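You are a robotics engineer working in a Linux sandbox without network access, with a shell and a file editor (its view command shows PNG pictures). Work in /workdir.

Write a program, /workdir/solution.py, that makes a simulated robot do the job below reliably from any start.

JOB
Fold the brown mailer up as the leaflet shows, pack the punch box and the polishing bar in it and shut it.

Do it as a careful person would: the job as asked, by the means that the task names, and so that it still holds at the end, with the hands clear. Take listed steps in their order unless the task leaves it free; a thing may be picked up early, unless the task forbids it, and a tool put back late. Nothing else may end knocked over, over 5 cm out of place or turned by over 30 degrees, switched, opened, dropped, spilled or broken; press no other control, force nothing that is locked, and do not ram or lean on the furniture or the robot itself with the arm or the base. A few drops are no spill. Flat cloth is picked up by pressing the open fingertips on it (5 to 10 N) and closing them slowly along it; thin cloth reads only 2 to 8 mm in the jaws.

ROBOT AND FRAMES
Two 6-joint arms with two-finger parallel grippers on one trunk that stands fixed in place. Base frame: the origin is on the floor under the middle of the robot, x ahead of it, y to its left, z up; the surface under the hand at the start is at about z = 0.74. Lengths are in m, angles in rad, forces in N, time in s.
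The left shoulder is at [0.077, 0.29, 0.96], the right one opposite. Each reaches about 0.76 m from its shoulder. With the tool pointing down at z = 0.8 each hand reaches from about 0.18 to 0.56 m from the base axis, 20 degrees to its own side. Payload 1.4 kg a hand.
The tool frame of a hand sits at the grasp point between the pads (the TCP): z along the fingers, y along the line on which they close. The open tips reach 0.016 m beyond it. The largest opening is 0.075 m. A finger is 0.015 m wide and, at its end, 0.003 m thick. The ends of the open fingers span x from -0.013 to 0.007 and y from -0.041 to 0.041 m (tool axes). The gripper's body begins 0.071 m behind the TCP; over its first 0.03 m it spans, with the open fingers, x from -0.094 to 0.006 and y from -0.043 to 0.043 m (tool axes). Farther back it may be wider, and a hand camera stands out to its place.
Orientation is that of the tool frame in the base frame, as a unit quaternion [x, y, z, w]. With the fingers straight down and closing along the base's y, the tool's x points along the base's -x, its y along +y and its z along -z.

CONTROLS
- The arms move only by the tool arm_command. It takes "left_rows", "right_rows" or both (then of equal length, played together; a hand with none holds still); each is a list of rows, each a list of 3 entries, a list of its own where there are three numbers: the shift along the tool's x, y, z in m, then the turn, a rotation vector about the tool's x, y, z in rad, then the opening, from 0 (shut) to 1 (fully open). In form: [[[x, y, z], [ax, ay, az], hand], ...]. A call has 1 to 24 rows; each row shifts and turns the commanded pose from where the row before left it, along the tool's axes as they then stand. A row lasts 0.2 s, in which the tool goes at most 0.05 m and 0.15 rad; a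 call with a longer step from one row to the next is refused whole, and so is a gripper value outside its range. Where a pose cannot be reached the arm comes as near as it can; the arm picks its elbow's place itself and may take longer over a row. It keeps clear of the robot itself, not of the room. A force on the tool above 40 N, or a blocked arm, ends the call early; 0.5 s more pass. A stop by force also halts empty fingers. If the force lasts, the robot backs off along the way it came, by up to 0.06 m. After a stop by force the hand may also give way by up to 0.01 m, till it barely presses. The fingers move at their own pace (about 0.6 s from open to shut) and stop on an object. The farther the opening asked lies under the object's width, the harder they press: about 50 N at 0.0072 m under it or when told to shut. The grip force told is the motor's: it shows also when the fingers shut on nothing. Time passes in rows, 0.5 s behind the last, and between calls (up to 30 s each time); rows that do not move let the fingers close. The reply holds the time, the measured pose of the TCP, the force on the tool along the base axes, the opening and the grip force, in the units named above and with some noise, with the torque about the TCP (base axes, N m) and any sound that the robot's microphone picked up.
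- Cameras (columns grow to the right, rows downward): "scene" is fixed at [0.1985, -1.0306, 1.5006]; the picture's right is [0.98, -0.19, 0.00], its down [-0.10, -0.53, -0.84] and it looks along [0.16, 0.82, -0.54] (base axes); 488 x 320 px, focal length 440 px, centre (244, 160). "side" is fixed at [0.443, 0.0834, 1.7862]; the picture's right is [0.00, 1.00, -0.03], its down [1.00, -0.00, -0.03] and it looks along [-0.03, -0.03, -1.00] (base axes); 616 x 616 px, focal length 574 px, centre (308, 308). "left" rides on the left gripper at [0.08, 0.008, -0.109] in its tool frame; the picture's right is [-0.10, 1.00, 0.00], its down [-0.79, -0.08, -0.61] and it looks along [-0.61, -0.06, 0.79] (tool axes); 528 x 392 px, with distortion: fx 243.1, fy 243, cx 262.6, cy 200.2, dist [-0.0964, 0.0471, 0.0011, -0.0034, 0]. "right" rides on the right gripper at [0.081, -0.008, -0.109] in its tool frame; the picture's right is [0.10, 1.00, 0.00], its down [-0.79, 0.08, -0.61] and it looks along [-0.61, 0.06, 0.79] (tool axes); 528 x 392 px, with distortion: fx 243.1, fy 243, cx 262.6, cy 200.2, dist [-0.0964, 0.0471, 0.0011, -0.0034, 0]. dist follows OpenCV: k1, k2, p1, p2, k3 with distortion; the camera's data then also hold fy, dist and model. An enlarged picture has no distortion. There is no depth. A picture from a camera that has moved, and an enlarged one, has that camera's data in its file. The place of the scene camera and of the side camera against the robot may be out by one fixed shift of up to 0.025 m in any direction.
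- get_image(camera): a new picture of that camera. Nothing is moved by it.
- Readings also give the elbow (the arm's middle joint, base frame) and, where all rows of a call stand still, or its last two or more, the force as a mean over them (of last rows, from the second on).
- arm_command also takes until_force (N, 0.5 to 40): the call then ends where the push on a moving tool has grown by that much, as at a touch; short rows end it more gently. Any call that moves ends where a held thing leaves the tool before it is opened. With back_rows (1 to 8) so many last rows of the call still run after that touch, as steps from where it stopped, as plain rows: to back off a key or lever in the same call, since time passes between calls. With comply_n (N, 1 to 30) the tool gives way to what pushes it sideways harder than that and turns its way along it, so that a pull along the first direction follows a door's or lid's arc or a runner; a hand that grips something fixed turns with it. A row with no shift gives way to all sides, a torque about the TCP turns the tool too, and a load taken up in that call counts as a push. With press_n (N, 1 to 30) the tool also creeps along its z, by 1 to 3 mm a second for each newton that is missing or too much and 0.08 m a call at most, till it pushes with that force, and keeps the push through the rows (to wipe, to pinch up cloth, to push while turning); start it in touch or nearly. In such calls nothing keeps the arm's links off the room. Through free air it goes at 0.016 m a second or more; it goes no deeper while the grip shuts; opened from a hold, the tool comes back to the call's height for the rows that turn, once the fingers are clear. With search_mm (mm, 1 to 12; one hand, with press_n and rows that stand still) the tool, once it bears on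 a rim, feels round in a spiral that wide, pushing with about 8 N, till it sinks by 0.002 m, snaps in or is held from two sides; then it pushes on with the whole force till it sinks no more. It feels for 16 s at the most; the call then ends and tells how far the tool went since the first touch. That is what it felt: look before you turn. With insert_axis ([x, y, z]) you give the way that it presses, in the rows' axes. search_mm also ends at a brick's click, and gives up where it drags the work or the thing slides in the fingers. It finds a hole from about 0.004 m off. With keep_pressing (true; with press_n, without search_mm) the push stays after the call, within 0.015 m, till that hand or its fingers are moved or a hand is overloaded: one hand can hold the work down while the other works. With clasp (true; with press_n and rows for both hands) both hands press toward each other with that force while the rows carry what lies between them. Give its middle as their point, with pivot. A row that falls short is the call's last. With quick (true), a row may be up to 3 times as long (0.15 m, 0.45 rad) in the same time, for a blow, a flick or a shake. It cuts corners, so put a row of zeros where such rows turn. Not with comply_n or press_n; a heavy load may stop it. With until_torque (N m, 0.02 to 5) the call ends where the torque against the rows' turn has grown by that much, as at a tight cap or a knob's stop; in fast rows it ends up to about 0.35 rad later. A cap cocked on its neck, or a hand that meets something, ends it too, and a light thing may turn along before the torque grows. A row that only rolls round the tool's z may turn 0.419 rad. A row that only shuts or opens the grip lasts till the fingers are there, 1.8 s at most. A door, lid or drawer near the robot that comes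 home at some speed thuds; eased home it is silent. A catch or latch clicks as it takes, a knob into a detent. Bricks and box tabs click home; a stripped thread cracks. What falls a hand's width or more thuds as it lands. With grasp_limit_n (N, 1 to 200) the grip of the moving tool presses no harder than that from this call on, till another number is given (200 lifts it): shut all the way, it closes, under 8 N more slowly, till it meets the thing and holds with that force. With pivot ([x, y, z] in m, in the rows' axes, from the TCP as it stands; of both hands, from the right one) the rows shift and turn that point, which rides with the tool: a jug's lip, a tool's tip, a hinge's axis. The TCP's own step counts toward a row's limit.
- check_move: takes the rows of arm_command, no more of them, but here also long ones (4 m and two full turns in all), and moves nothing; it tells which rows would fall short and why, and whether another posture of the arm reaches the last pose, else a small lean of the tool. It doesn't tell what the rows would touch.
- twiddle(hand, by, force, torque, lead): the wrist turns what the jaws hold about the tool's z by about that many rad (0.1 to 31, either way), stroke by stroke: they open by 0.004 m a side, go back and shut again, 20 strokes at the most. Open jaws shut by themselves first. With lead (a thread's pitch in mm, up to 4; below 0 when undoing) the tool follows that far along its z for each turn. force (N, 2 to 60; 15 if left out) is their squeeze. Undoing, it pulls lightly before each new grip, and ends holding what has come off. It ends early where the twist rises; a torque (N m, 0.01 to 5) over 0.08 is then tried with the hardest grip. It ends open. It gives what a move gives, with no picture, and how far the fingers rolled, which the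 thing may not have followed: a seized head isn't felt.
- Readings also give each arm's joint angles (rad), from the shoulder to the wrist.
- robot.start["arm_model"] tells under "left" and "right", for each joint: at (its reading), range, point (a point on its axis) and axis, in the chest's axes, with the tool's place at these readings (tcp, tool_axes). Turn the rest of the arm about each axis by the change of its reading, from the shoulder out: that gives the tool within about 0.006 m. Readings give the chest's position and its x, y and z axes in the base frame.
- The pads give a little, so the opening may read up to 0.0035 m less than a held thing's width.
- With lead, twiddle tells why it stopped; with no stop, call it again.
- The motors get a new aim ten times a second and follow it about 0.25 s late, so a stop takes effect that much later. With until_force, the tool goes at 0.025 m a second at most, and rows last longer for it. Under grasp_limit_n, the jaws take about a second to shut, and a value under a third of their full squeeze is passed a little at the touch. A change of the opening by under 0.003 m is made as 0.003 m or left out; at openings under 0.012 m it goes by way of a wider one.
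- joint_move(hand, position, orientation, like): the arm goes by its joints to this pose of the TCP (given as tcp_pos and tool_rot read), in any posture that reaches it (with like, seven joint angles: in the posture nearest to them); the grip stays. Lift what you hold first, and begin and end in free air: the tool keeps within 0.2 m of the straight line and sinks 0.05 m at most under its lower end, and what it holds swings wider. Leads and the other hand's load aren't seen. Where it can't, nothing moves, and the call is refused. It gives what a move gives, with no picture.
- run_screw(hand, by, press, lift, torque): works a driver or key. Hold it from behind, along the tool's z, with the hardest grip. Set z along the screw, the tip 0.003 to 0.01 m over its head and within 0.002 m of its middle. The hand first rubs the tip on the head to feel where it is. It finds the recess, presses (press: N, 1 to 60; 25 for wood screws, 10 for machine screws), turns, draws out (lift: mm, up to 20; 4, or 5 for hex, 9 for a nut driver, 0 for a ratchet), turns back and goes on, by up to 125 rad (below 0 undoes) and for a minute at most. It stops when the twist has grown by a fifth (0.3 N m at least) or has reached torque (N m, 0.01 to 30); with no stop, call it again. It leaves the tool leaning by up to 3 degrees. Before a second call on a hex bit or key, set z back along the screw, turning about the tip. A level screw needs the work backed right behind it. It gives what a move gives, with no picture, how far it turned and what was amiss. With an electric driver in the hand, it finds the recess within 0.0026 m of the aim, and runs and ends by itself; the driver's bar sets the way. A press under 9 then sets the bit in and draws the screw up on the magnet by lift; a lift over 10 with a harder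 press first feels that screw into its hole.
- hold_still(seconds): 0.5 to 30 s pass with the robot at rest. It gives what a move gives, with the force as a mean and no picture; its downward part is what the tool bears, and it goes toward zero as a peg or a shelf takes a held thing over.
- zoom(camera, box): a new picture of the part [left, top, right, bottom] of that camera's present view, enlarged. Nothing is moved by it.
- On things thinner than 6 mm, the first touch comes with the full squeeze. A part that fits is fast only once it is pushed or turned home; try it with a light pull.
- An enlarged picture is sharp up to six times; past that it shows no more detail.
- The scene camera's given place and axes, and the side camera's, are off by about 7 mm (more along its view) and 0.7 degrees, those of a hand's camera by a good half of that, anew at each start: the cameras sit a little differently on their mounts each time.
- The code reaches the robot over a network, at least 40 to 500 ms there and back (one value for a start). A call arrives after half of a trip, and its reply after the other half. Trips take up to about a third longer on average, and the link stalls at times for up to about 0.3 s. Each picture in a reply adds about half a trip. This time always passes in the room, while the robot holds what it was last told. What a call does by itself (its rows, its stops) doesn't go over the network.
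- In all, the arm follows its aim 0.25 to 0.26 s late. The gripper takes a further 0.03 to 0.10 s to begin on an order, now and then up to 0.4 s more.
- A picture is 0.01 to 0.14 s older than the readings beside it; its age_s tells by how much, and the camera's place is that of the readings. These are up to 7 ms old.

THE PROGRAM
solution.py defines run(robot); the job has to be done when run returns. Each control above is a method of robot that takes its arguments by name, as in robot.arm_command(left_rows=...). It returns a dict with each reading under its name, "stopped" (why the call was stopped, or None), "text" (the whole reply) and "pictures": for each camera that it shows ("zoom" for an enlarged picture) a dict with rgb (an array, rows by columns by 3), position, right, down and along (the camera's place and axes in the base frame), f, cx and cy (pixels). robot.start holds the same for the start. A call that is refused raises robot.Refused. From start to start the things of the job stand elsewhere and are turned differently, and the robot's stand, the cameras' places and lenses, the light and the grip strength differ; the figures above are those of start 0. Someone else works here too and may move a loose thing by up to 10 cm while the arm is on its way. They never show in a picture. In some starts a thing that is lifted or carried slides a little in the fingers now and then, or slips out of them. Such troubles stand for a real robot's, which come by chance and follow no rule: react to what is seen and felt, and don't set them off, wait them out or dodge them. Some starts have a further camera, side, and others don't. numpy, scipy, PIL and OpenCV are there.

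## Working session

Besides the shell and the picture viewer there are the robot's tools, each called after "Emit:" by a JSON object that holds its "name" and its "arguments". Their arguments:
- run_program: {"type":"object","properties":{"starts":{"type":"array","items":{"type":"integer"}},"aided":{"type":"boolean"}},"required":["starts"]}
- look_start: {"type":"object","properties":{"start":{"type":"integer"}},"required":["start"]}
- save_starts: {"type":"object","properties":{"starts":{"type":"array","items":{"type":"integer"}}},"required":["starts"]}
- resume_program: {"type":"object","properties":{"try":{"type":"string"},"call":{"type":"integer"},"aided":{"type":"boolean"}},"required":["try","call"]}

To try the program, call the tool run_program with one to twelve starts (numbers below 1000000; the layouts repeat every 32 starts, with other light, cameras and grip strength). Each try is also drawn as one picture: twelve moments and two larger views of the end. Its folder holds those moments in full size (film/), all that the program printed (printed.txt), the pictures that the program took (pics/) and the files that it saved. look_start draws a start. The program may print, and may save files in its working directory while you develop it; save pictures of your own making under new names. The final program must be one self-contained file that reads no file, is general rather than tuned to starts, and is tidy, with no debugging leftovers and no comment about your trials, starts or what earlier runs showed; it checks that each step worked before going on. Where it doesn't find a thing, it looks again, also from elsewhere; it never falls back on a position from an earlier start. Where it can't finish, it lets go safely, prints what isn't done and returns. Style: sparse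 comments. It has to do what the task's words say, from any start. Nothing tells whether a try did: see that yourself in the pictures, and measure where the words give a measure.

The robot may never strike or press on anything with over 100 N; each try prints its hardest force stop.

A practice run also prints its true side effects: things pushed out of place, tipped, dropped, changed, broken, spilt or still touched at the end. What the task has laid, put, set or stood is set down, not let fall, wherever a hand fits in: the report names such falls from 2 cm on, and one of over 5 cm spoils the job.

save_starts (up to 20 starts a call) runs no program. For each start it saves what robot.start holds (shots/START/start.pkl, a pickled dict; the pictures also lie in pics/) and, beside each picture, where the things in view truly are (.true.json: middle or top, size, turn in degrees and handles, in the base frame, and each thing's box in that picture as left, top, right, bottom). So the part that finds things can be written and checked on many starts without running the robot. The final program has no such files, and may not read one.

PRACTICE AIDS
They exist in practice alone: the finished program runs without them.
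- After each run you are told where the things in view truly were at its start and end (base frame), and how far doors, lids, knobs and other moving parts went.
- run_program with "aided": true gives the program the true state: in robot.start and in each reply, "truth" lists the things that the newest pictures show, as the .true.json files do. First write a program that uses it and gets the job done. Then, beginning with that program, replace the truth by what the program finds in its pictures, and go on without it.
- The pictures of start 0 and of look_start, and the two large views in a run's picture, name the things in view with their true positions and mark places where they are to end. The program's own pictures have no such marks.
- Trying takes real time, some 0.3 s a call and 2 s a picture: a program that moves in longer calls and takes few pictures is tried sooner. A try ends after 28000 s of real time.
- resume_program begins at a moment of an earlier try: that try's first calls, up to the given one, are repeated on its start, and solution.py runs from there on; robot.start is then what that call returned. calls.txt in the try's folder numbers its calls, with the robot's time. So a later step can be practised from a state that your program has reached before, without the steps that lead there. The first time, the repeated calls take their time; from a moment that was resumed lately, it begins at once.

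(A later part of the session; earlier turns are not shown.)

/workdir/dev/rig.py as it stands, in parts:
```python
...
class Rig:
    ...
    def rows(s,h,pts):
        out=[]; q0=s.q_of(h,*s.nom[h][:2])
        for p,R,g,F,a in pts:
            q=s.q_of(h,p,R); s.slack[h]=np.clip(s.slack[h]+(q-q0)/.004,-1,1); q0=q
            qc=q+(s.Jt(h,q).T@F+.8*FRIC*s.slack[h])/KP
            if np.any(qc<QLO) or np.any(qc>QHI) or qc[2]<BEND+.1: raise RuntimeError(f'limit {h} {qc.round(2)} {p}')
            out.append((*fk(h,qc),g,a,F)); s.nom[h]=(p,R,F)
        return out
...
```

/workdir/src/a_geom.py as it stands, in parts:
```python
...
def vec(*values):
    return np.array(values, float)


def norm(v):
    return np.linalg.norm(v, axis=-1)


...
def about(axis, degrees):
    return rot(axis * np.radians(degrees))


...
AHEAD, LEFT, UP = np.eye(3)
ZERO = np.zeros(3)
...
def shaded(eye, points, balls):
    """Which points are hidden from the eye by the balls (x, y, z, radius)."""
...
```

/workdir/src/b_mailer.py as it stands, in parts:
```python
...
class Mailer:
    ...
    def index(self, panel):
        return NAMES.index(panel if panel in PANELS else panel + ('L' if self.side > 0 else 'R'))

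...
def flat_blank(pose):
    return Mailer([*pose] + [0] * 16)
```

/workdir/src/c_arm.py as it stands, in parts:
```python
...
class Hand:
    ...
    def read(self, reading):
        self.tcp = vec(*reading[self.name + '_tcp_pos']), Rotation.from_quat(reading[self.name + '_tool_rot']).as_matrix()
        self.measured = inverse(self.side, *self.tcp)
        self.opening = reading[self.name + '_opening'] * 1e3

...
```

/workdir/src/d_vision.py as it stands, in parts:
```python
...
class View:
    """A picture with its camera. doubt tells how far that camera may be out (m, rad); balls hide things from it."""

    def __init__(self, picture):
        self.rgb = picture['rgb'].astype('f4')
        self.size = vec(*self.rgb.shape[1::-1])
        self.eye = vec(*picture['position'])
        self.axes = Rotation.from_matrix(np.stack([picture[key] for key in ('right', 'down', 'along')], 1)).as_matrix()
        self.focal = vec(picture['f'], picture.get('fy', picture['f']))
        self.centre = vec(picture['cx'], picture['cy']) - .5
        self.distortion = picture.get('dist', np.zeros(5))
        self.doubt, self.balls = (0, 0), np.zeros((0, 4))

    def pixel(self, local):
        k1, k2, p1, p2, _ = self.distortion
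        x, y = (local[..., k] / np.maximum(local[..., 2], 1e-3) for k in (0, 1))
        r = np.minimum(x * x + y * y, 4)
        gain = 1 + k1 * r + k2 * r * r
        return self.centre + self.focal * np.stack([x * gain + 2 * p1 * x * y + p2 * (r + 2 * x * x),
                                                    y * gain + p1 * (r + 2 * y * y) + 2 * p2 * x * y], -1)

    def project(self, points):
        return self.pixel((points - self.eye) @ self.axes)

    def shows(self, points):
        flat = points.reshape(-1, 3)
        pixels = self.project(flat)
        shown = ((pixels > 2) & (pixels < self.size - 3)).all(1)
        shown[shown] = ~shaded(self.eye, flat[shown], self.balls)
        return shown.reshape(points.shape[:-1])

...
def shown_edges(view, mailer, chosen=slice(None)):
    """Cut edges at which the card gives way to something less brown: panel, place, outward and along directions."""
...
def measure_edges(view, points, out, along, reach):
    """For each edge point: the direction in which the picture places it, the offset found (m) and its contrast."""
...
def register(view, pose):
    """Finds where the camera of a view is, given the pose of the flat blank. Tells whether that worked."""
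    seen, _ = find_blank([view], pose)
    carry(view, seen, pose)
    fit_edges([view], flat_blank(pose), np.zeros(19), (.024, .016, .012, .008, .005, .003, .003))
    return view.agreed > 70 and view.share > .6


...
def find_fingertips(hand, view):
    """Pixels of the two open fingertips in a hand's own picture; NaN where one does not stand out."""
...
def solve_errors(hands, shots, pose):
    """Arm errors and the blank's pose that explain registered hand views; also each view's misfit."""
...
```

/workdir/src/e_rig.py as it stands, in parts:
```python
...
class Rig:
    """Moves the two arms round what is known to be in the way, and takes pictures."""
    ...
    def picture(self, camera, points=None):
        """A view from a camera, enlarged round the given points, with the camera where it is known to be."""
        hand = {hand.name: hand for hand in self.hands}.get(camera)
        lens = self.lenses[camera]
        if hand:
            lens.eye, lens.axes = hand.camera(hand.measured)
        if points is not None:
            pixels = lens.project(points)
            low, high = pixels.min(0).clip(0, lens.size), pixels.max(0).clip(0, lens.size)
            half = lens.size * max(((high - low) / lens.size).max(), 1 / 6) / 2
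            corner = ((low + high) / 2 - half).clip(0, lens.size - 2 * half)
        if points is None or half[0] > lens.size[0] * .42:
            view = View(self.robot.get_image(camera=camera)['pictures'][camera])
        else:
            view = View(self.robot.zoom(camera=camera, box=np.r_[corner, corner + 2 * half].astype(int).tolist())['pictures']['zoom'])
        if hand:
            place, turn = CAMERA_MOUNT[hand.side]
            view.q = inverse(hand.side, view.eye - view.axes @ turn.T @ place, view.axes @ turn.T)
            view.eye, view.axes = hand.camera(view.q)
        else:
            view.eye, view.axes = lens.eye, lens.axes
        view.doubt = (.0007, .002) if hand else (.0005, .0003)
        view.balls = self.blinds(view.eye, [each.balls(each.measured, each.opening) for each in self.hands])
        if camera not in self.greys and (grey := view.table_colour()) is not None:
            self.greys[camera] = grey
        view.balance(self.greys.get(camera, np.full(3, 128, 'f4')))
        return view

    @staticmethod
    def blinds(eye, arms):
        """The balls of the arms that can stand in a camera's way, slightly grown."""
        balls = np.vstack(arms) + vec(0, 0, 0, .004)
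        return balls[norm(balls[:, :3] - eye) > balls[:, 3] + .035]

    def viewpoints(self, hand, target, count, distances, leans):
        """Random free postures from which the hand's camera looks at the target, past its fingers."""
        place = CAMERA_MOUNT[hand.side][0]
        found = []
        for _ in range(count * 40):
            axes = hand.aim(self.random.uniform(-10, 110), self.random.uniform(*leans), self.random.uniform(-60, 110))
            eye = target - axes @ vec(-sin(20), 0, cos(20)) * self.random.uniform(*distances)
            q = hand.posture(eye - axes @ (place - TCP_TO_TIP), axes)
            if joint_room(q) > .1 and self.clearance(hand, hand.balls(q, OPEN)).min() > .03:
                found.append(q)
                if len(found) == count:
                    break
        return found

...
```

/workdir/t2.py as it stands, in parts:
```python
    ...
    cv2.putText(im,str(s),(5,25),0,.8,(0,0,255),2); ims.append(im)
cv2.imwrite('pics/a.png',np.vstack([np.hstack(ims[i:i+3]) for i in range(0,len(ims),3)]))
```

Emit:
{"name": "run_program", "arguments": {"starts": [1,3,6,12,20,23], "aided": true}}

```text
start 1: the program ran to its end; ended at 84 s after 57 calls; force stops 0; side effects: none; picture: runs/062_start1/film.png
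truly, at the start (base frame, m): brown mailer middle [0.453, -0.016, 0.741], turned 11.0 degrees; punch box middle [0.335, 0.335, 0.748], turned -161.0 degrees; brown mailer inside top [0.452, -0.013, 0.743], turned 11.0 degrees; polishing bar middle [0.556, -0.209, 0.748], turned -111.0 degrees; brown mailer tuck flap middle [0.41, 0.203, 0.741], turned to -0.0 degrees (shut 90.0, open 0.0); brown mailer left lid wing middle [0.337, 0.116, 0.741], turned to 0.0 degrees (shut 90.0, open 0.0); brown mailer lid middle [0.424, 0.133, 0.741], turned to -0.0 degrees (shut 90.0, open 0.0); brown mailer left back ear middle [0.345, 0.039, 0.741], turned to 0.0 degrees (shut 90.0, open 0.0); brown mailer back wall middle [0.438, 0.059, 0.741], turned to -0.0 degrees (shut 90.0, open 0.0); brown mailer right lid wing middle [0.51, 0.15, 0.741], turned to 0.0 degrees (shut 90.0, open 0.0); brown mailer right back ear middle [0.532, 0.076, 0.741], turned to 0.0 degrees (shut 90.0, open 0.0); brown mailer left outer wall middle [0.347, -0.037, 0.741], turned to -0.0 degrees (shut 90.0, open 0.0); brown mailer left wall top middle [0.315, -0.044, 0.741], turned to -0.0 degrees (shut 90.0, open 0.0); brown mailer left inner wall middle [0.283, -0.05, 0.741], turned to -0.0 degrees (shut 90.0, open 0.0); brown mailer right outer wall middle [0.559, 0.004, 0.741], turned to -0.0 degrees (shut 90.0, open 0.0); white tray middle [0.45, -0.56, 0.752], turned -90.0 degrees
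truly, at the end (base frame, m): brown mailer middle [0.453, -0.016, 0.741], turned 11.0 degrees; punch box middle [0.335, 0.335, 0.748], turned -161.0 degrees; brown mailer inside top [0.452, -0.013, 0.743], turned 11.0 degrees; polishing bar middle [0.556, -0.209, 0.748], turned -111.0 degrees; white tray middle [0.45, -0.56, 0.752], turned -90.0 degrees; brown mailer tuck flap middle [0.41, 0.203, 0.741], turned to -0.0 degrees (shut 90.0, open 0.0); brown mailer left lid wing middle [0.337, 0.116, 0.741], turned to 0.0 degrees (shut 90.0, open 0.0); brown mailer lid middle [0.424, 0.133, 0.741], turned to -0.0 degrees (shut 90.0, open 0.0); brown mailer left front ear middle [0.374, -0.109, 0.741], turned to -0.0 degrees (shut 90.0, open 0.0); battery cover middle [0.48, 0.685, 0.77], turned -90.0 degrees; battery cell middle [0.575, 0.585, 0.765], turned 90.0 degrees; brown mailer right lid wing middle [0.51, 0.15, 0.741], turned to 0.0 degrees (shut 90.0, open 0.0); battery cell middle [0.575, 0.64, 0.765], turned 90.0 degrees; brown mailer left inner wall middle [0.283, -0.05, 0.741], turned to -0.0 degrees (shut 90.0, open 0.0); brown mailer left wall top middle [0.315, -0.044, 0.741], turned to -0.0 degrees (shut 90.0, open 0.0); brown mailer left back ear middle [0.345, 0.039, 0.741], turned to 0.0 degrees (shut 90.0, open 0.0)
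truly, parts that move: brown mailer tuck flap turns from 90 (shut) to 0 (open) degrees: -0 at the start, -0 to -0 on the way, -0 at the end; brown mailer left lid wing turns from 90 (shut) to 0 (open) degrees: 0 at the start, 0 to 0 on the way, 0 at the end; brown mailer lid turns from 90 (shut) to 0 (open) degrees: -0 at the start, -0 to -0 on the way, -0 at the end; brown mailer left back ear turns from 90 (shut) to 0 (open) degrees: 0 at the start, 0 to 0 on the way, 0 at the end; brown mailer back wall turns from 90 (shut) to 0 (open) degrees: -0 at the start, -0 to -0 on the way, -0 at the end; brown mailer right lid wing turns from 90 (shut) to 0 (open) degrees: 0 at the start, 0 to 0 on the way, 0 at the end; brown mailer right back ear turns from 90 (shut) to 0 (open) degrees: 0 at the start, 0 to 0 on the way, 0 at the end; brown mailer left outer wall turns from 90 (shut) to 0 (open) degrees: -0 at the start, -0 to -0 on the way, -0 at the end
blank [ 0.452 -0.02  10.   ] 0.86
cpu 1.3

start 3: the program ran to its end; ended at 96 s after 56 calls; force stops 0; side effects: none; picture: runs/062_start3/film.png
truly, at the start (base frame, m): brown mailer middle [0.55, 0.114, 0.741], turned 133.0 degrees; punch box middle [0.633, 0.29, 0.748], turned -179.0 degrees; brown mailer inside top [0.547, 0.111, 0.743], turned 133.0 degrees; polishing bar middle [0.525, -0.282, 0.748], turned -59.0 degrees; brown mailer right inner wall middle [0.433, 0.241, 0.741], turned to -0.0 degrees (shut 90.0, open 0.0); white tray middle [0.6, -0.56, 0.752], turned -90.0 degrees; brown mailer right wall top middle [0.455, 0.217, 0.741], turned to -0.0 degrees (shut 90.0, open 0.0)
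truly, at the end (base frame, m): brown mailer middle [0.55, 0.114, 0.741], turned 133.0 degrees; punch box middle [0.633, 0.29, 0.748], turned -179.0 degrees; brown mailer inside top [0.547, 0.111, 0.743], turned 133.0 degrees; polishing bar middle [0.525, -0.282, 0.748], turned -59.0 degrees; brown mailer right inner wall middle [0.433, 0.241, 0.741], turned to -0.0 degrees (shut 90.0, open 0.0); brown mailer right wall top middle [0.455, 0.217, 0.741], turned to -0.0 degrees (shut 90.0, open 0.0); brown mailer right outer wall middle [0.477, 0.193, 0.741], turned to -0.0 degrees (shut 90.0, open 0.0); brown mailer right back ear middle [0.43, 0.133, 0.741], turned to 0.0 degrees (shut 90.0, open 0.0); brown mailer right front ear middle [0.541, 0.235, 0.741], turned to -0.0 degrees (shut 90.0, open 0.0); white tray middle [0.6, -0.56, 0.752], turned -90.0 degrees; brown mailer right lid wing middle [0.379, 0.075, 0.741], turned to 0.0 degrees (shut 90.0, open 0.0)
truly, parts that move: brown mailer right inner wall turns from 90 (shut) to 0 (open) degrees: -0 at the start, -0 to -0 on the way, -0 at the end; brown mailer right wall top turns from 90 (shut) to 0 (open) degrees: -0 at the start, -0 to -0 on the way, -0 at the end; brown mailer right outer wall turns from 90 (shut) to 0 (open) degrees: -0 at the start, -0 to -0 on the way, -0 at the end; brown mailer right front ear turns from 90 (shut) to 0 (open) degrees: -0 at the start, -0 to -0 on the way, -0 at the end; brown mailer right back ear turns from 90 (shut) to 0 (open) degrees: 0 at the start, 0 to 0 on the way, 0 at the end; brown mailer right lid wing turns from 90 (shut) to 0 (open) degrees: 0 at the start, 0 to 0 on the way, 0 at the end; brown mailer back wall turns from 90 (shut) to 0 (open) degrees: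 -0 at the start, -0 to -0 on the way, -0 at the end; brown mailer front wall turns from 90 (shut) to 0 (open) degrees: 0 at the start, 0 to 0 on the way, 0 at the end
blank [5.48e-01 1.12e-01 1.30e+02] 0.79
cpu 1.1

start 6: the program ran to its end; ended at 77 s after 57 calls; force stops 0; side effects: none; picture: runs/062_start6/film.png
truly, at the start (base frame, m): brown mailer middle [0.346, -0.051, 0.741], turned -134.0 degrees; punch box middle [0.283, 0.164, 0.748], turned 22.0 degrees; brown mailer inside top [0.349, -0.053, 0.743], turned -134.0 degrees; polishing bar middle [0.333, -0.348, 0.748], turned 156.0 degrees; brown mailer front wall middle [0.291, 0.002, 0.741], turned to 0.0 degrees (shut 90.0, open 0.0); brown mailer left front ear middle [0.358, 0.071, 0.741], turned to -0.0 degrees (shut 90.0, open 0.0); brown mailer right front ear middle [0.226, -0.068, 0.741], turned to -0.0 degrees (shut 90.0, open 0.0); brown mailer left outer wall middle [0.421, 0.027, 0.741], turned to -0.0 degrees (shut 90.0, open 0.0); brown mailer left wall top middle [0.444, 0.051, 0.741], turned to -0.0 degrees (shut 90.0, open 0.0); brown mailer right back ear middle [0.335, -0.172, 0.741], turned to 0.0 degrees (shut 90.0, open 0.0); brown mailer right outer wall middle [0.272, -0.129, 0.741], turned to -0.0 degrees (shut 90.0, open 0.0); brown mailer left inner wall middle [0.466, 0.074, 0.741], turned to -0.0 degrees (shut 90.0, open 0.0); brown mailer right lid wing middle [0.396, -0.22, 0.741], turned to 0.0 degrees (shut 90.0, open 0.0); brown mailer right inner wall middle [0.227, -0.176, 0.741], turned to -0.0 degrees (shut 90.0, open 0.0); brown mailer right wall top middle [0.249, -0.153, 0.741], turned to -0.0 degrees (shut 90.0, open 0.0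); brown mailer back wall middle [0.402, -0.104, 0.741], turned to -0.0 degrees (shut 90.0, open 0.0)
truly, at the end (base frame, m): brown mailer middle [0.346, -0.051, 0.741], turned -134.0 degrees; punch box middle [0.283, 0.164, 0.748], turned 22.0 degrees; brown mailer inside top [0.349, -0.053, 0.743], turned -134.0 degrees; polishing bar middle [0.333, -0.348, 0.748], turned 156.0 degrees; battery cover middle [0.43, 0.585, 0.77], turned -90.0 degrees; brown mailer right lid wing middle [0.396, -0.22, 0.741], turned to 0.0 degrees (shut 90.0, open 0.0); brown mailer right inner wall middle [0.227, -0.176, 0.741], turned to -0.0 degrees (shut 90.0, open 0.0); battery cell middle [0.525, 0.485, 0.765], turned 90.0 degrees; brown mailer right back ear middle [0.335, -0.172, 0.741], turned to 0.0 degrees (shut 90.0, open 0.0); brown mailer right wall top middle [0.249, -0.153, 0.741], turned to -0.0 degrees (shut 90.0, open 0.0); battery cell middle [0.525, 0.54, 0.765], turned 90.0 degrees; white tray middle [0.4, -0.66, 0.752], turned -90.0 degrees; brown mailer right outer wall middle [0.272, -0.129, 0.741], turned to -0.0 degrees (shut 90.0, open 0.0); battery cell middle [0.525, 0.595, 0.765], turned 90.0 degrees; cell block middle [0.555, 0.54, 0.748], turned -90.0 degrees; brown mailer tuck flap middle [0.509, -0.205, 0.741], turned to -0.0 degrees (shut 90.0, open 0.0)
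truly, parts that move: brown mailer front wall turns from 90 (shut) to 0 (open) degrees: 0 at the start, 0 to 0 on the way, 0 at the end; brown mailer left front ear turns from 90 (shut) to 0 (open) degrees: -0 at the start, -0 to -0 on the way, -0 at the end; brown mailer right front ear turns from 90 (shut) to 0 (open) degrees: -0 at the start, -0 to -0 on the way, -0 at the end; brown mailer left outer wall turns from 90 (shut) to 0 (open) degrees: -0 at the start, -0 to -0 on the way, -0 at the end; brown mailer left wall top turns from 90 (shut) to 0 (open) degrees: -0 at the start, -0 to -0 on the way, -0 at the end; brown mailer right back ear turns from 90 (shut) to 0 (open) degrees: 0 at the start, 0 to 0 on the way, 0 at the end; brown mailer right outer wall turns from 90 (shut) to 0 (open) degrees: -0 at the start, -0 to -0 on the way, -0 at the end; brown mailer left inner wall turns from 90 (shut) to 0 (open) degrees: -0 at the start, -0 to -0 on the way, -0 at the end
blank [ 3.68e-01 -5.20e-02 -1.35e+02] 0.9
cpu 1.2

start 12: the program ran to its end; ended at 88 s after 57 calls; force stops 0; side effects: none; picture: runs/062_start12/film.png
truly, at the start (base frame, m): brown mailer middle [0.508, 0.185, 0.741], turned -173.0 degrees; punch box middle [0.52, 0.362, 0.748], turned -102.0 degrees; brown mailer inside top [0.509, 0.181, 0.743], turned -173.0 degrees; polishing bar middle [0.435, -0.172, 0.748], turned 123.0 degrees; brown mailer right lid wing middle [0.439, 0.024, 0.741], turned to 0.0 degrees (shut 90.0, open 0.0); brown mailer right back ear middle [0.423, 0.099, 0.741], turned to 0.0 degrees (shut 90.0, open 0.0); brown mailer right inner wall middle [0.337, 0.165, 0.741], turned to -0.0 degrees (shut 90.0, open 0.0);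 brown mailer right wall top middle [0.369, 0.169, 0.741], turned to -0.0 degrees (shut 90.0, open 0.0); brown mailer right outer wall middle [0.401, 0.173, 0.741], turned to -0.0 degrees (shut 90.0, open 0.0); brown mailer tuck flap middle [0.535, -0.037, 0.741], turned to -0.0 degrees (shut 90.0, open 0.0); brown mailer lid middle [0.527, 0.034, 0.741], turned to -0.0 degrees (shut 90.0, open 0.0); brown mailer back wall middle [0.518, 0.109, 0.741], turned to -0.0 degrees (shut 90.0, open 0.0); brown mailer right front ear middle [0.405, 0.249, 0.741], turned to -0.0 degrees (shut 90.0, open 0.0); battery cover middle [0.58, 0.735, 0.77], turned -90.0 degrees; brown mailer left lid wing middle [0.614, 0.045, 0.741], turned to 0.0 degrees (shut 90.0, open 0.0); brown mailer left back ear middle [0.612, 0.122, 0.741], turned to 0.0 degrees (shut 90.0, open 0.0)
truly, at the end (base frame, m): brown mailer middle [0.508, 0.185, 0.741], turned -173.0 degrees; punch box middle [0.52, 0.362, 0.748], turned -102.0 degrees; brown mailer inside top [0.509, 0.181, 0.743], turned -173.0 degrees; polishing bar middle [0.435, -0.172, 0.748], turned 123.0 degrees; brown mailer right front ear middle [0.405, 0.249, 0.741], turned to -0.0 degrees (shut 90.0, open 0.0); brown mailer right inner wall middle [0.337, 0.165, 0.741], turned to -0.0 degrees (shut 90.0, open 0.0); brown mailer right wall top middle [0.369, 0.169, 0.741], turned to -0.0 degrees (shut 90.0, open 0.0); brown mailer front wall middle [0.499, 0.262, 0.741], turned to 0.0 degrees (shut 90.0, open 0.0); brown mailer right outer wall middle [0.401, 0.173, 0.741], turned to -0.0 degrees (shut 90.0, open 0.0); white tray middle [0.55, -0.51, 0.752], turned -90.0 degrees; brown mailer right back ear middle [0.423, 0.099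, 0.741], turned to 0.0 degrees (shut 90.0, open 0.0); brown mailer left front ear middle [0.594, 0.272, 0.741], turned to -0.0 degrees (shut 90.0, open 0.0)
truly, parts that move: brown mailer right lid wing turns from 90 (shut) to 0 (open) degrees: 0 at the start, 0 to 0 on the way, 0 at the end; brown mailer right back ear turns from 90 (shut) to 0 (open) degrees: 0 at the start, 0 to 0 on the way, 0 at the end; brown mailer right inner wall turns from 90 (shut) to 0 (open) degrees: -0 at the start, -0 to -0 on the way, -0 at the end; brown mailer right wall top turns from 90 (shut) to 0 (open) degrees: -0 at the start, -0 to -0 on the way, -0 at the end; brown mailer right outer wall turns from 90 (shut) to 0 (open) degrees: -0 at the start, -0 to -0 on the way, -0 at the end; brown mailer tuck flap turns from 90 (shut) to 0 (open) degrees: -0 at the start, -0 to -0 on the way, -0 at the end; brown mailer lid turns from 90 (shut) to 0 (open) degrees: -0 at the start, -0 to -0 on the way, -0 at the end; brown mailer back wall turns from 90 (shut) to 0 (open) degrees: -0 at the start, -0 to -0 on the way, -0 at the end
blank [   0.508    0.192 -175.   ] 0.65
cpu 1.2

start 20: the program ran to its end; ended at 84 s after 57 calls; force stops 0; side effects: none; picture: runs/062_start20/film.png
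truly, at the start (base frame, m): brown mailer middle [0.467, -0.207, 0.741], turned 10.0 degrees; punch box middle [0.412, 0.25, 0.748], turned 5.0 degrees; brown mailer inside top [0.466, -0.203, 0.743], turned 10.0 degrees; polishing bar middle [0.427, -0.44, 0.748], turned -121.0 degrees; brown mailer left lid wing middle [0.354, -0.072, 0.741], turned to 0.0 degrees (shut 90.0, open 0.0); brown mailer tuck flap middle [0.429, 0.014, 0.741], turned to -0.0 degrees (shut 90.0, open 0.0); brown mailer lid middle [0.441, -0.057, 0.741], turned to -0.0 degrees (shut 90.0, open 0.0); brown mailer left back ear middle [0.36, -0.149, 0.741], turned to 0.0 degrees (shut 90.0, open 0.0); brown mailer back wall middle [0.454, -0.131, 0.741], turned to -0.0 degrees (shut 90.0, open 0.0); brown mailer right lid wing middle [0.528, -0.042, 0.741], turned to 0.0 degrees (shut 90.0, open 0.0); brown mailer left wall top middle [0.328, -0.231, 0.741], turned to -0.0 degrees (shut 90.0, open 0.0); brown mailer left inner wall middle [0.297, -0.236, 0.741], turned to -0.0 degrees (shut 90.0, open 0.0); brown mailer left outer wall middle [0.361, -0.225, 0.741], turned to -0.0 degrees (shut 90.0, open 0.0); brown mailer right back ear middle [0.548, -0.117, 0.741], turned to 0.0 degrees (shut 90.0, open 0.0); brown mailer left front ear middle [0.386, -0.297, 0.741], turned to -0.0 degrees (shut 90.0, open 0.0); white tray middle [0.45, -0.71, 0.752], turned -90.0 degrees
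truly, at the end (base frame, m): brown mailer middle [0.467, -0.207, 0.741], turned 10.0 degrees; punch box middle [0.412, 0.25, 0.748], turned 5.0 degrees; brown mailer inside top [0.466, -0.203, 0.743], turned 10.0 degrees; polishing bar middle [0.427, -0.44, 0.748], turned -121.0 degrees; brown mailer left front ear middle [0.386, -0.297, 0.741], turned to -0.0 degrees (shut 90.0, open 0.0); brown mailer left inner wall middle [0.297, -0.236, 0.741], turned to -0.0 degrees (shut 90.0, open 0.0); brown mailer left wall top middle [0.328, -0.231, 0.741], turned to -0.0 degrees (shut 90.0, open 0.0); battery cover middle [0.48, 0.535, 0.77], turned -90.0 degrees; brown mailer left outer wall middle [0.361, -0.225, 0.741], turned to -0.0 degrees (shut 90.0, open 0.0); brown mailer front wall middle [0.48, -0.283, 0.741], turned to 0.0 degrees (shut 90.0, open 0.0); battery cell middle [0.575, 0.435, 0.765], turned 90.0 degrees; brown mailer left back ear middle [0.36, -0.149, 0.741], turned to 0.0 degrees (shut 90.0, open 0.0); battery cell middle [0.575, 0.49, 0.765], turned 90.0 degrees; battery cell middle [0.575, 0.545, 0.765], turned 90.0 degrees; white tray middle [0.45, -0.71, 0.752], turned -90.0 degrees; cell block middle [0.605, 0.49, 0.748], turned -90.0 degrees
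truly, parts that move: brown mailer left lid wing turns from 90 (shut) to 0 (open) degrees: 0 at the start, 0 to 0 on the way, 0 at the end; brown mailer tuck flap turns from 90 (shut) to 0 (open) degrees: -0 at the start, -0 to -0 on the way, -0 at the end; brown mailer lid turns from 90 (shut) to 0 (open) degrees: -0 at the start, -0 to -0 on the way, -0 at the end; brown mailer left back ear turns from 90 (shut) to 0 (open) degrees: 0 at the start, 0 to 0 on the way, 0 at the end; brown mailer back wall turns from 90 (shut) to 0 (open) degrees: -0 at the start, -0 to -0 on the way, -0 at the end; brown mailer right lid wing turns from 90 (shut) to 0 (open) degrees: 0 at the start, 0 to 0 on the way, 0 at the end; brown mailer left wall top turns from 90 (shut) to 0 (open) degrees: -0 at the start, -0 to -0 on the way, -0 at the end; brown mailer left inner wall turns from 90 (shut) to 0 (open) degrees: -0 at the start, -0 to -0 on the way, -0 at the end
blank [ 0.472 -0.212 10.   ] 0.88
cpu 1.2

start 23: the program ran to its end; ended at 77 s after 56 calls; force stops 0; side effects: none; picture: runs/062_start23/film.png
truly, at the start (base frame, m): brown mailer middle [0.351, -0.106, 0.741], turned 118.0 degrees; punch box middle [0.314, 0.319, 0.748], turned -155.0 degrees; brown mailer inside top [0.347, -0.108, 0.743], turned 118.0 degrees; polishing bar middle [0.294, -0.307, 0.748], turned -124.0 degrees; brown mailer left back ear middle [0.329, -0.226, 0.741], turned to 0.0 degrees (shut 90.0, open 0.0); brown mailer right inner wall middle [0.269, 0.046, 0.741], turned to -0.0 degrees (shut 90.0, open 0.0); brown mailer left lid wing middle [0.258, -0.256, 0.741], turned to 0.0 degrees (shut 90.0, open 0.0); brown mailer right wall top middle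 [0.284, 0.018, 0.741], turned to -0.0 degrees (shut 90.0, open 0.0); brown mailer right front ear middle [0.372, 0.014, 0.741], turned to -0.0 degrees (shut 90.0, open 0.0); brown mailer left outer wall middle [0.402, -0.201, 0.741], turned to -0.0 degrees (shut 90.0, open 0.0); brown mailer back wall middle [0.283, -0.142, 0.741], turned to -0.0 degrees (shut 90.0, open 0.0); brown mailer left wall top middle [0.417, -0.23, 0.741], turned to -0.0 degrees (shut 90.0, open 0.0); brown mailer right outer wall middle [0.3, -0.011, 0.741], turned to -0.0 degrees (shut 90.0, open 0.0); brown mailer lid middle [0.216, -0.178, 0.741], turned to -0.0 degrees (shut 90.0, open 0.0); brown mailer left inner wall middle [0.432, -0.258, 0.741], turned to -0.0 degrees (shut 90.0, open 0.0); brown mailer left front ear middle [0.462, -0.154, 0.741], turned to -0.0 degrees (shut 90.0, open 0.0)
truly, at the end (base frame, m): brown mailer middle [0.351, -0.106, 0.741], turned 118.0 degrees; punch box middle [0.314, 0.319, 0.748], turned -155.0 degrees; brown mailer inside top [0.347, -0.108, 0.743], turned 118.0 degrees; polishing bar middle [0.294, -0.307, 0.748], turned -124.0 degrees; brown mailer left lid wing middle [0.258, -0.256, 0.741], turned to 0.0 degrees (shut 90.0, open 0.0); white tray middle [0.4, -0.56, 0.752], turned -90.0 degrees; brown mailer left back ear middle [0.329, -0.226, 0.741], turned to 0.0 degrees (shut 90.0, open 0.0); brown mailer left inner wall middle [0.432, -0.258, 0.741], turned to -0.0 degrees (shut 90.0, open 0.0); brown mailer left wall top middle [0.417, -0.23, 0.741], turned to -0.0 degrees (shut 90.0, open 0.0); brown mailer tuck flap middle [0.153, -0.212, 0.741], turned to -0.0 degrees (shut 90.0, open 0.0); brown mailer lid middle [0.216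, -0.178, 0.741], turned to -0.0 degrees (shut 90.0, open 0.0); brown mailer left outer wall middle [0.402, -0.201, 0.741], turned to -0.0 degrees (shut 90.0, open 0.0); brown mailer back wall middle [0.283, -0.142, 0.741], turned to -0.0 degrees (shut 90.0, open 0.0); battery cell middle [0.525, 0.585, 0.765], turned 90.0 degrees; battery cover middle [0.43, 0.685, 0.77], turned -90.0 degrees; battery cell middle [0.525, 0.64, 0.765], turned 90.0 degrees
truly, parts that move: brown mailer left back ear turns from 90 (shut) to 0 (open) degrees: 0 at the start, 0 to 0 on the way, 0 at the end; brown mailer right inner wall turns from 90 (shut) to 0 (open) degrees: -0 at the start, -0 to -0 on the way, -0 at the end; brown mailer left lid wing turns from 90 (shut) to 0 (open) degrees: 0 at the start, 0 to 0 on the way, 0 at the end; brown mailer right wall top turns from 90 (shut) to 0 (open) degrees: -0 at the start, -0 to -0 on the way, -0 at the end; brown mailer right front ear turns from 90 (shut) to 0 (open) degrees: -0 at the start, -0 to -0 on the way, -0 at the end; brown mailer left outer wall turns from 90 (shut) to 0 (open) degrees: -0 at the start, -0 to -0 on the way, -0 at the end; brown mailer back wall turns from 90 (shut) to 0 (open) degrees: -0 at the start, -0 to -0 on the way, -0 at the end; brown mailer left wall top turns from 90 (shut) to 0 (open) degrees: -0 at the start, -0 to -0 on the way, -0 at the end
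blank [ 3.56e-01 -1.04e-01  1.20e+02] 0.83
cpu 1.2
```

```bash
ls /workdir/runs | tail -6
```

```text
062_start1
062_start12
062_start20
062_start23
062_start3
062_start6
```

```bash
cd /workdir
cat > off.py <<'E'
import glob,pickle,time,sys
for f in sorted(glob.glob('src/[a-e]*.py')): exec(compile(open(f).read(),f,'exec'))
np.set_printoptions(precision=2,suppress=True,linewidth=220)
def truepose(T):
    T={t['name']:t for t in T}; m=T['brown mailer']; src=[(0,0)];dst=[m['centre'][:2]]
    ref={'back wall':(0,77.2),'front wall':(0,-76.8),'lid':(0,152.4),'tuck flap':(0,224)}
    for n,s in(('left',-1),('right',1)):
        for k,v in{'back ear':(95.5,75.5),'front ear':(95.5,-75.5),'inner wall':(172.9,0),'outer wall':(108,0),'wall top':(140.8,0),'lid wing':(88.3,152.3)}.items(): ref[n+' '+k]=(s*v[0],v[1])
    for k,v in ref.items():
        if 'brown mailer '+k in T: src.append(vec(*v)/1e3); dst.append(T['brown mailer '+k]['centre'][:2])
    src=np.array(src);dst=np.array(dst)
    return least_squares(lambda x:np.r_[((src@about(UP,x[2])[:2,:2].T+x[:2])-dst).ravel(),.0004*(x[2]-m['yaw'])],[*m['centre'][:2],m['yaw']]).x
def draw(view,M,k=1,base=128):
    im=cv2.resize(np.clip(view.rgb[...,::-1]*base,0,255).astype('u1'),None,fx=k,fy=k,interpolation=cv2.INTER_CUBIC)
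    panel,P,out,al=shown_edges(view,M)
    if len(P):
        _,off,c,noise=measure_edges(view,P,out,al,.003)
        for (u,v),ok in zip((view.project(P)+.5)*k,(c>.1)&(np.abs(off/noise)<1.5)): cv2.circle(im,(int(u),int(v)),1,(0,255,0) if ok else(0,0,255),-1)
    return im
def sheet(ims,cols,w=400,f='pics/a.png'):
    ims=[cv2.resize(i,(w,int(i.shape[0]*w/i.shape[1])),interpolation=cv2.INTER_AREA) for i in ims]; rows=[]
    for k in range(0,len(ims),cols):
        r=ims[k:k+cols]; h=max(i.shape[0] for i in r); r=np.hstack([np.pad(i,((0,h-i.shape[0]),(0,0),(0,0))) for i in r]); rows.append(np.pad(r,((0,0),(0,cols*w-r.shape[1]),(0,0))))
    cv2.imwrite(f,np.vstack(rows))
class Replay:
    def __init__(s,L): s.start=L['start']
    def get_image(s,camera): return dict(pictures=s.e['pics'])
    zoom=lambda s,camera,box:dict(pictures=s.e['pics'])
def replay(r,e):
    r.robot.e=e
    for h in r.hands: h.measured,h.opening=e['q'][h.name]
    c=e['a']['camera']; e['pics'][c]=e['pics'].get('zoom',e['pics'].get(c)); return r.picture(c)
E
cat > t.py <<'E'
exec(open('off.py').read())
out={}; ims=[]
for n in (1,3,6,12,20,23):
    L=pickle.load(open(f'runs/062_start{n}/log.pkl','rb')); r=Rig(Replay(L)); tp=truepose([t for e in L['log'] for t in e['truth']]); shots=[]; t0=time.time(); o=[]
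    for e in L['log']:
        c=e['a']['camera']; v=replay(r,e)
        if c in r.fixed:
            v.doubt=(.02,.015); e0=v.eye; ok=register(v,tp); o.append(f'{c}:{v.agreed},{v.share:.2f}')
        else:
            h=getattr(r,c); v.doubt=(.025,.08); v.tips=find_fingertips(h,v); ok=register(v,tp); o.append(f'{v.agreed},{v.share:.2f}')
            if ok: shots.append((h,v.q,v))
        if not ok or len(shots) in(3,15): ims.append(draw(v,flat_blank(tp)))
    print(n,*o,round(time.time()-t0,1)); t0=time.time(); err,pose,mis=solve_errors(r.hands,shots,tp)
    print(' pose',(pose-tp)*(1e3,1e3,1),'mis',mis.round(1),round(time.time()-t0,1))
    for e in err: print('  ',np.degrees(e[:6]),e[6:9]*1e3,np.degrees(e[9:12]),e[12:15]*1e3,np.degrees(e[15:]))
    for h in r.hands: print('   tips sd',np.nanstd([v.tips for o,_,v in shots if o is h],0).ravel(),np.isnan([v.tips for o,_,v in shots if o is h]).any(2).sum(0),end='')
    print()
    for _,_,v in shots: v.rgb=v.warmth=v.card=None
    out[n]=(tp,[(h.side,q,vars(v)) for h,q,v in shots])
pickle.dump(out,open('cal.pkl','wb')); sheet(ims[:20],4)
E
python3 t.py
```

```text
1 scene:160,0.83 side:291,0.91 scene:170,0.89 side:296,0.93 78,0.22 215,0.76 65,0.21 197,0.81 228,0.82 173,0.86 231,0.86 212,0.81 185,0.95 190,0.92 189,0.93 226,0.87 269,0.82 235,0.87 239,0.84 238,0.95 208,0.88 202,0.93 236,0.93 207,0.93 216,0.83 205,0.87 237,0.83 210,0.91 scene:158,0.82 3.0
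 pose [-9.88  5.42  0.62] mis [0.9 0.6 1.2 0.6 0.6 0.5 0.9 0.5 0.7 0.8 0.5 0.8 0.8 0.4 0.5 0.7 0.4 1.4 0.6 1.2 1.1 0.8] 1.3
   [-0.15  0.3   0.4   3.1   0.71 -5.76] [ 1.21 -4.12 -0.33] [ 0.91 -0.59  0.15] [-3.66 -1.77  0.89] [ 0.09 -0.11 -0.06]
   [ 0.52  0.12  0.45  0.88  2.11 -2.15] [-1.06  4.01  3.3 ] [-0.51 -0.36  0.52] [ 5.74 -2.66 -7.07] [-0.23  0.15  0.39]
   tips sd [0.08 0.12 0.08 0.18] [2 1]   tips sd [0.17 0.49 0.21 0.51] [0 1]
3 scene:297,0.85 side:311,0.97 scene:315,0.90 side:309,0.97 239,0.86 280,0.92 209,0.92 206,0.92 266,0.86 215,0.91 198,0.81 184,0.85 216,0.85 177,0.79 191,0.89 208,0.87 287,0.84 195,0.97 212,0.81 57,0.31 143,0.57 228,0.86 192,0.84 246,0.80 218,0.80 242,0.81 211,0.81 233,0.87 scene:294,0.84 2.9
 pose [5.73 9.14 0.82] mis [ 1.1  1.2  0.3  0.6  0.6  0.5  0.9  0.7  1.1  0.4  1.   1.3  1.1  1.   1.1  0.7  8.  14.1  0.8  1.6  1.5  0.9] 1.4
   [-0.56  0.25  0.55 -0.69 -0.73 -2.41] [2.15 1.81 2.52] [ 0.32 -0.51  0.56] [ 2.88 -0.84  7.34] [ 0.05 -0.17  0.22]
   [ 0.76 -0.02 -0.06 -3.61  0.22 -0.23] [-2.24 -1.95  1.88] [-0.83 -0.73  0.76] [ 2.52 -1.81 -0.53] [ 0.3   0.22 -0.01]
   tips sd [0.12 0.31 0.   0.22] [5 5]   tips sd [0.12 0.34 0.14 0.35] [0 1]Traceback (most recent call last):
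  File "/workdir/t.py", line 8, in <module>
    v.doubt=(.02,.015); e0=v.eye; ok=register(v,tp); o.append(f'{c}:{v.agreed},{v.share:.2f}')
                                     ~~~~~~~~^^^^^^
  File "src/d_vision.py", line 169, in register
    return view.agreed > 70 and view.share > .6
           ^^^^^^^^^^^
AttributeError: 'View' object has no attribute 'agreed'
```

View /workdir/pics/a.png

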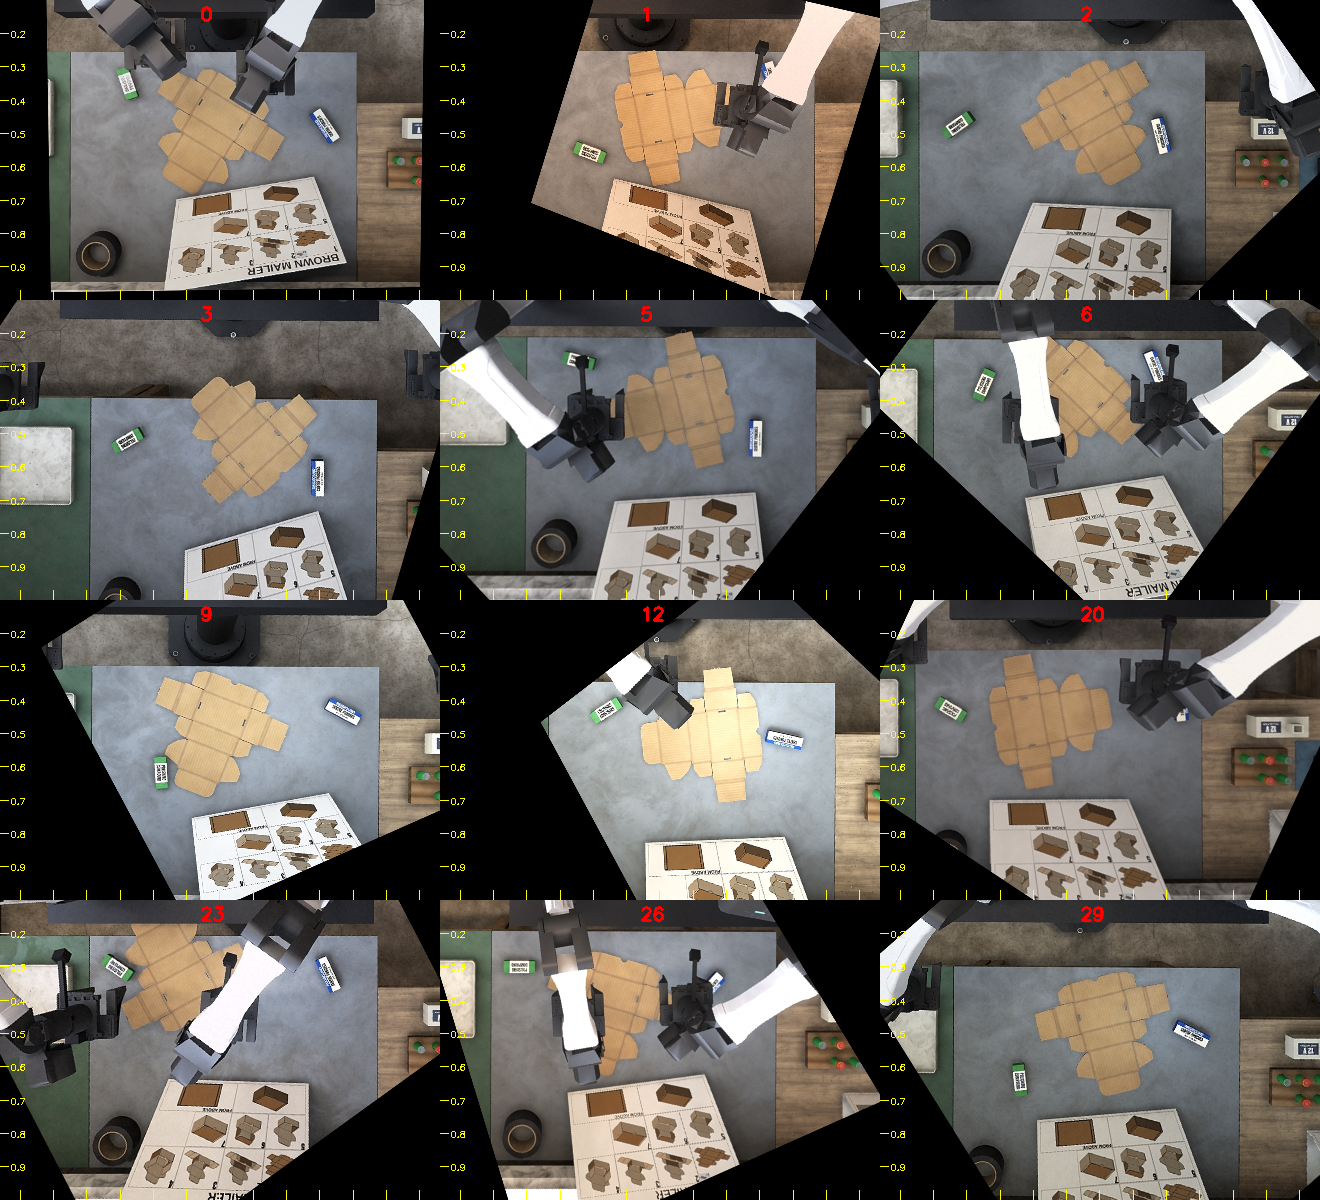

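```bash
cd /workdir; python3 - <<'E'
import re
p='src/d_vision.py'; s=open(p).read()
s=s.replace("""        self.doubt, self.balls = (0, 0), np.zeros((0, 4))
""","""        self.doubt, self.balls = (0, 0), np.zeros((0, 4))
        self.agreed = self.share = 0

    def blind(self, balls):
        \"\"\"Notes the balls of the arms that can stand in this camera's way, slightly grown.\"\"\"
        balls = np.c_[(balls[:, :3] - self.eye) @ self.axes, balls[:, 3] + .004]
        self.balls = balls[norm(balls[:, :3]) > balls[:, 3] + .035]
""")
s=s.replace("""        flat = points.reshape(-1, 3)
        pixels = self.project(flat)
""","""        local = (points.reshape(-1, 3) - self.eye) @ self.axes
        pixels = self.pixel(local)
""").replace("~shaded(self.eye, flat[shown], self.balls)","~shaded(ZERO, local[shown], self.balls)")
s=s.replace("doubt tells how far that camera may be out (m, rad); balls hide things from it.","doubt tells how far that camera may be out (m, rad).")
open(p,'w').write(s)
p='src/e_rig.py'; s=open(p).read()
s=s.replace("view.balls = self.blinds(view.eye, [each.balls(each.measured, each.opening) for each in self.hands])","view.blind(np.vstack([each.balls(each.measured, each.opening) for each in self.hands]))")
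s=s[:s.index("    @staticmethod\n    def blinds")]+s[s.index("    def viewpoints"):]
open(p,'w').write(s)
E
python3 t.py
```

```text
1 scene:158,0.81 side:291,0.91 scene:170,0.88 side:296,0.93 73,0.22 211,0.79 55,0.23 198,0.81 229,0.81 185,0.88 229,0.88 214,0.79 187,0.96 194,0.93 191,0.94 226,0.88 273,0.82 220,0.86 241,0.84 244,0.95 218,0.88 200,0.90 241,0.93 211,0.92 215,0.82 194,0.89 232,0.84 207,0.92 scene:158,0.81 2.8
 pose [-9.85  5.4   0.61] mis [0.9 0.6 1.2 0.6 0.6 0.5 0.9 0.5 0.7 0.8 0.5 0.8 0.9 0.4 0.6 0.7 0.5 1.4 0.6 1.2 1.1 0.9] 1.2
   [-0.15  0.3   0.39  3.11  0.71 -5.77] [ 1.21 -4.13 -0.38] [ 0.9  -0.6   0.15] [-3.68 -1.76  0.9 ] [ 0.09 -0.1  -0.06]
   [ 0.52  0.15  0.45  0.87  2.11 -2.15] [-1.06  4.02  3.37] [-0.5  -0.37  0.52] [ 5.72 -2.66 -7.09] [-0.22  0.15  0.39]
   tips sd [0.08 0.12 0.08 0.18] [2 1]   tips sd [0.17 0.49 0.21 0.51] [0 1]
3 scene:279,0.84 side:311,0.97 scene:302,0.91 side:309,0.97 231,0.86 280,0.92 202,0.92 193,0.92 262,0.86 210,0.91 197,0.81 181,0.85 210,0.85 174,0.79 188,0.91 201,0.86 287,0.84 201,0.97 215,0.81 48,0.24 210,0.80 239,0.87 194,0.87 231,0.87 212,0.81 236,0.83 69,0.34 239,0.90 scene:283,0.84 2.6
 pose [5.89 9.28 0.87] mis [ 1.1  1.2  0.3  0.6  0.6  0.5  0.9  0.7  1.1  0.4  1.   1.3  1.1  1.1  0.9  1.6  0.5  8.1 14.1  0.8  1.6  0.8] 1.1
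   [-0.58  0.25  0.55 -0.69 -0.73 -2.4 ] [2.17 1.6  2.53] [ 0.33 -0.51  0.58] [ 2.89 -0.85  7.33] [ 0.04 -0.17  0.22]
   [ 0.75  0.01 -0.22 -3.45  0.22 -0.39] [-2.27 -1.74  1.11] [-0.77 -0.73  0.75] [ 2.41 -2.03 -0.57] [0.22 0.26 0.07]
   tips sd [0.12 0.31 0.   0.22] [5 5]   tips sd [0.11 0.35 0.14 0.34] [0 1]
6 scene:6,0.09 side:315,0.99 scene:0,0.00 side:309,0.97 63,0.18 240,0.96 284,0.93 234,0.99 205,0.97 240,0.94 212,0.94 218,0.97 261,0.91 34,0.13 196,0.98 63,0.24 230,0.82 208,0.95 197,0.90 282,0.87 196,0.86 206,0.95 176,0.99 246,0.93 209,0.92 180,0.94 210,0.98 229,0.95 scene:8,0.14 2.6
 pose [-3.98  7.25  1.32] mis [1.  1.5 1.  0.7 0.7 0.7 0.8 0.6 0.4 0.9 1.  0.6 1.  1.5 1.  0.6 0.5 0.6 0.7 0.6 0.8] 1.1
   [-0.26  0.11  0.01  3.53  2.24  0.08] [ 1.51 -0.21 -1.76] [ 0.8  -0.51  0.26] [5.79 0.78 2.61] [ 0.14  0.43 -0.42]
   [ 0.57 -0.14  0.69 -1.41 -0.47 -0.1 ] [-1.45  0.11  1.97] [-0.31 -0.32  0.57] [1.13 0.85 3.51] [-0.09  0.07 -0.13]
   tips sd [0.08 0.22 0.08 0.23] [1 0]   tips sd [0.17 0.36 0.12 0.37] [0 3]
12 scene:138,0.87 side:273,0.86 scene:152,0.96 side:295,0.92 211,0.80 218,0.84 279,0.80 261,0.85 199,0.87 199,0.88 226,0.95 166,0.85 199,0.87 224,0.88 190,0.89 204,0.84 167,0.75 240,0.89 264,0.83 196,0.87 182,0.81 248,0.78 237,0.80 218,0.78 193,0.94 192,0.95 188,0.73 159,0.77 scene:134,0.88 2.4
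 pose [-0.68  1.05  0.07] mis [0.6 0.6 0.7 0.7 1.  1.3 0.5 0.7 0.8 0.6 0.7 1.  0.6 0.8 0.3 0.9 1.5 0.7 0.7 0.9 1.2 1.2 0.9 1. ] 1.0
   [-0.08  0.63  0.88 -0.68  0.21 -0.91] [ 0.11 -0.76  3.57] [ 0.22 -0.83  0.08] [-0.03 -0.1   4.94] [ 0.08  0.36 -0.09]
   [-0.02  0.49  0.74 -0.85 -0.73 -1.43] [-0.1   0.74  4.66] [-0.51 -0.71 -0.02] [-1.94  2.63  0.42] [-0.36  0.11  0.14]
   tips sd [0.   0.12 0.12 0.31] [5 3]   tips sd [0.1  0.17 0.12 0.25] [2 4]
20 scene:306,0.88 side:306,0.96 scene:344,0.99 side:308,0.97 81,0.32 242,0.74 55,0.24 19,0.11 85,0.24 80,0.25 53,0.19 35,0.12 37,0.12 56,0.18 16,0.08 19,0.11 217,0.94 193,0.88 224,0.92 213,0.94 226,0.88 208,0.80 208,0.93 218,0.90 200,0.89 223,0.89 173,0.87 216,0.88 scene:306,0.88 2.5
 pose [ 7.84 17.49  2.47] mis [0.1 0.6 1.6 0.4 0.5 0.4 0.6 0.7 0.8 0.3 0.6 0.5 0.6] 1.2
   [-0.65  0.48 -0.59  2.77  2.07 -1.89] [ 3.16 -1.37  1.36] [ 0.64 -0.02  0.65] [-3.64 -0.12  5.98] [-0.03  0.4   0.01]
   [ 1.15 -0.53  0.5  -4.08 -0.14 -1.2 ] [-3.3   1.11  3.8 ] [-0.07  0.09  1.15] [ 2.16 -0.42  3.54] [0.01 0.08 0.24]
   tips sd [nan nan  0.  0.] [1 0]   tips sd [0.15 0.38 0.11 0.37] [1 2]
23 scene:29,0.38 side:262,0.82 scene:26,0.34 side:257,0.81 245,0.74 197,0.76 220,0.87 212,0.72 196,0.77 160,0.72 158,0.73 204,0.85 194,0.89 210,0.92 173,0.88 199,0.89 209,0.84 186,0.85 203,0.73 194,0.81 199,0.81 214,0.81 168,0.88 191,0.68 187,0.80 215,0.75 174,0.84 295,0.87 scene:29,0.36 2.8
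 pose [8.94 8.96 1.4 ] mis [0.3 1.  0.8 0.9 0.6 0.6 0.5 0.5 0.9 0.7 0.7 0.4 0.4 0.4 0.9 0.6 0.8 0.8 0.6 0.5 1.3 0.7 0.8 1.7] 1.4
   [-0.48  0.17  0.87 -0.11  1.54 -4.07] [ 1.59 -1.99  3.26] [ 0.59 -0.78  0.48] [-0.32 -0.17  2.57] [ 0.28  0.02 -0.32]
   [ 0.43 -0.63 -0.33 -3.43 -2.07 -3.47] [-1.73  1.85  0.52] [-0.63  0.09  0.43] [ 4.89 -0.92  0.96] [ 0.05 -0.02  0.01]
   tips sd [0.18 0.39 0.22 0.47] [2 1]   tips sd [0.19 0.46 0.07 0.39] [0 2]src/d_vision.py:219: RuntimeWarning: All-NaN slice encountered
  tips = [np.nanmedian([view.tips for owner, _, view in shots if owner is hand], 0) for hand in hands]
numpy/lib/_nanfunctions_impl.py:2015: RuntimeWarning: Degrees of freedom <= 0 for slice.
  var = nanvar(a, axis=axis, dtype=dtype, out=out, ddof=ddof,
```

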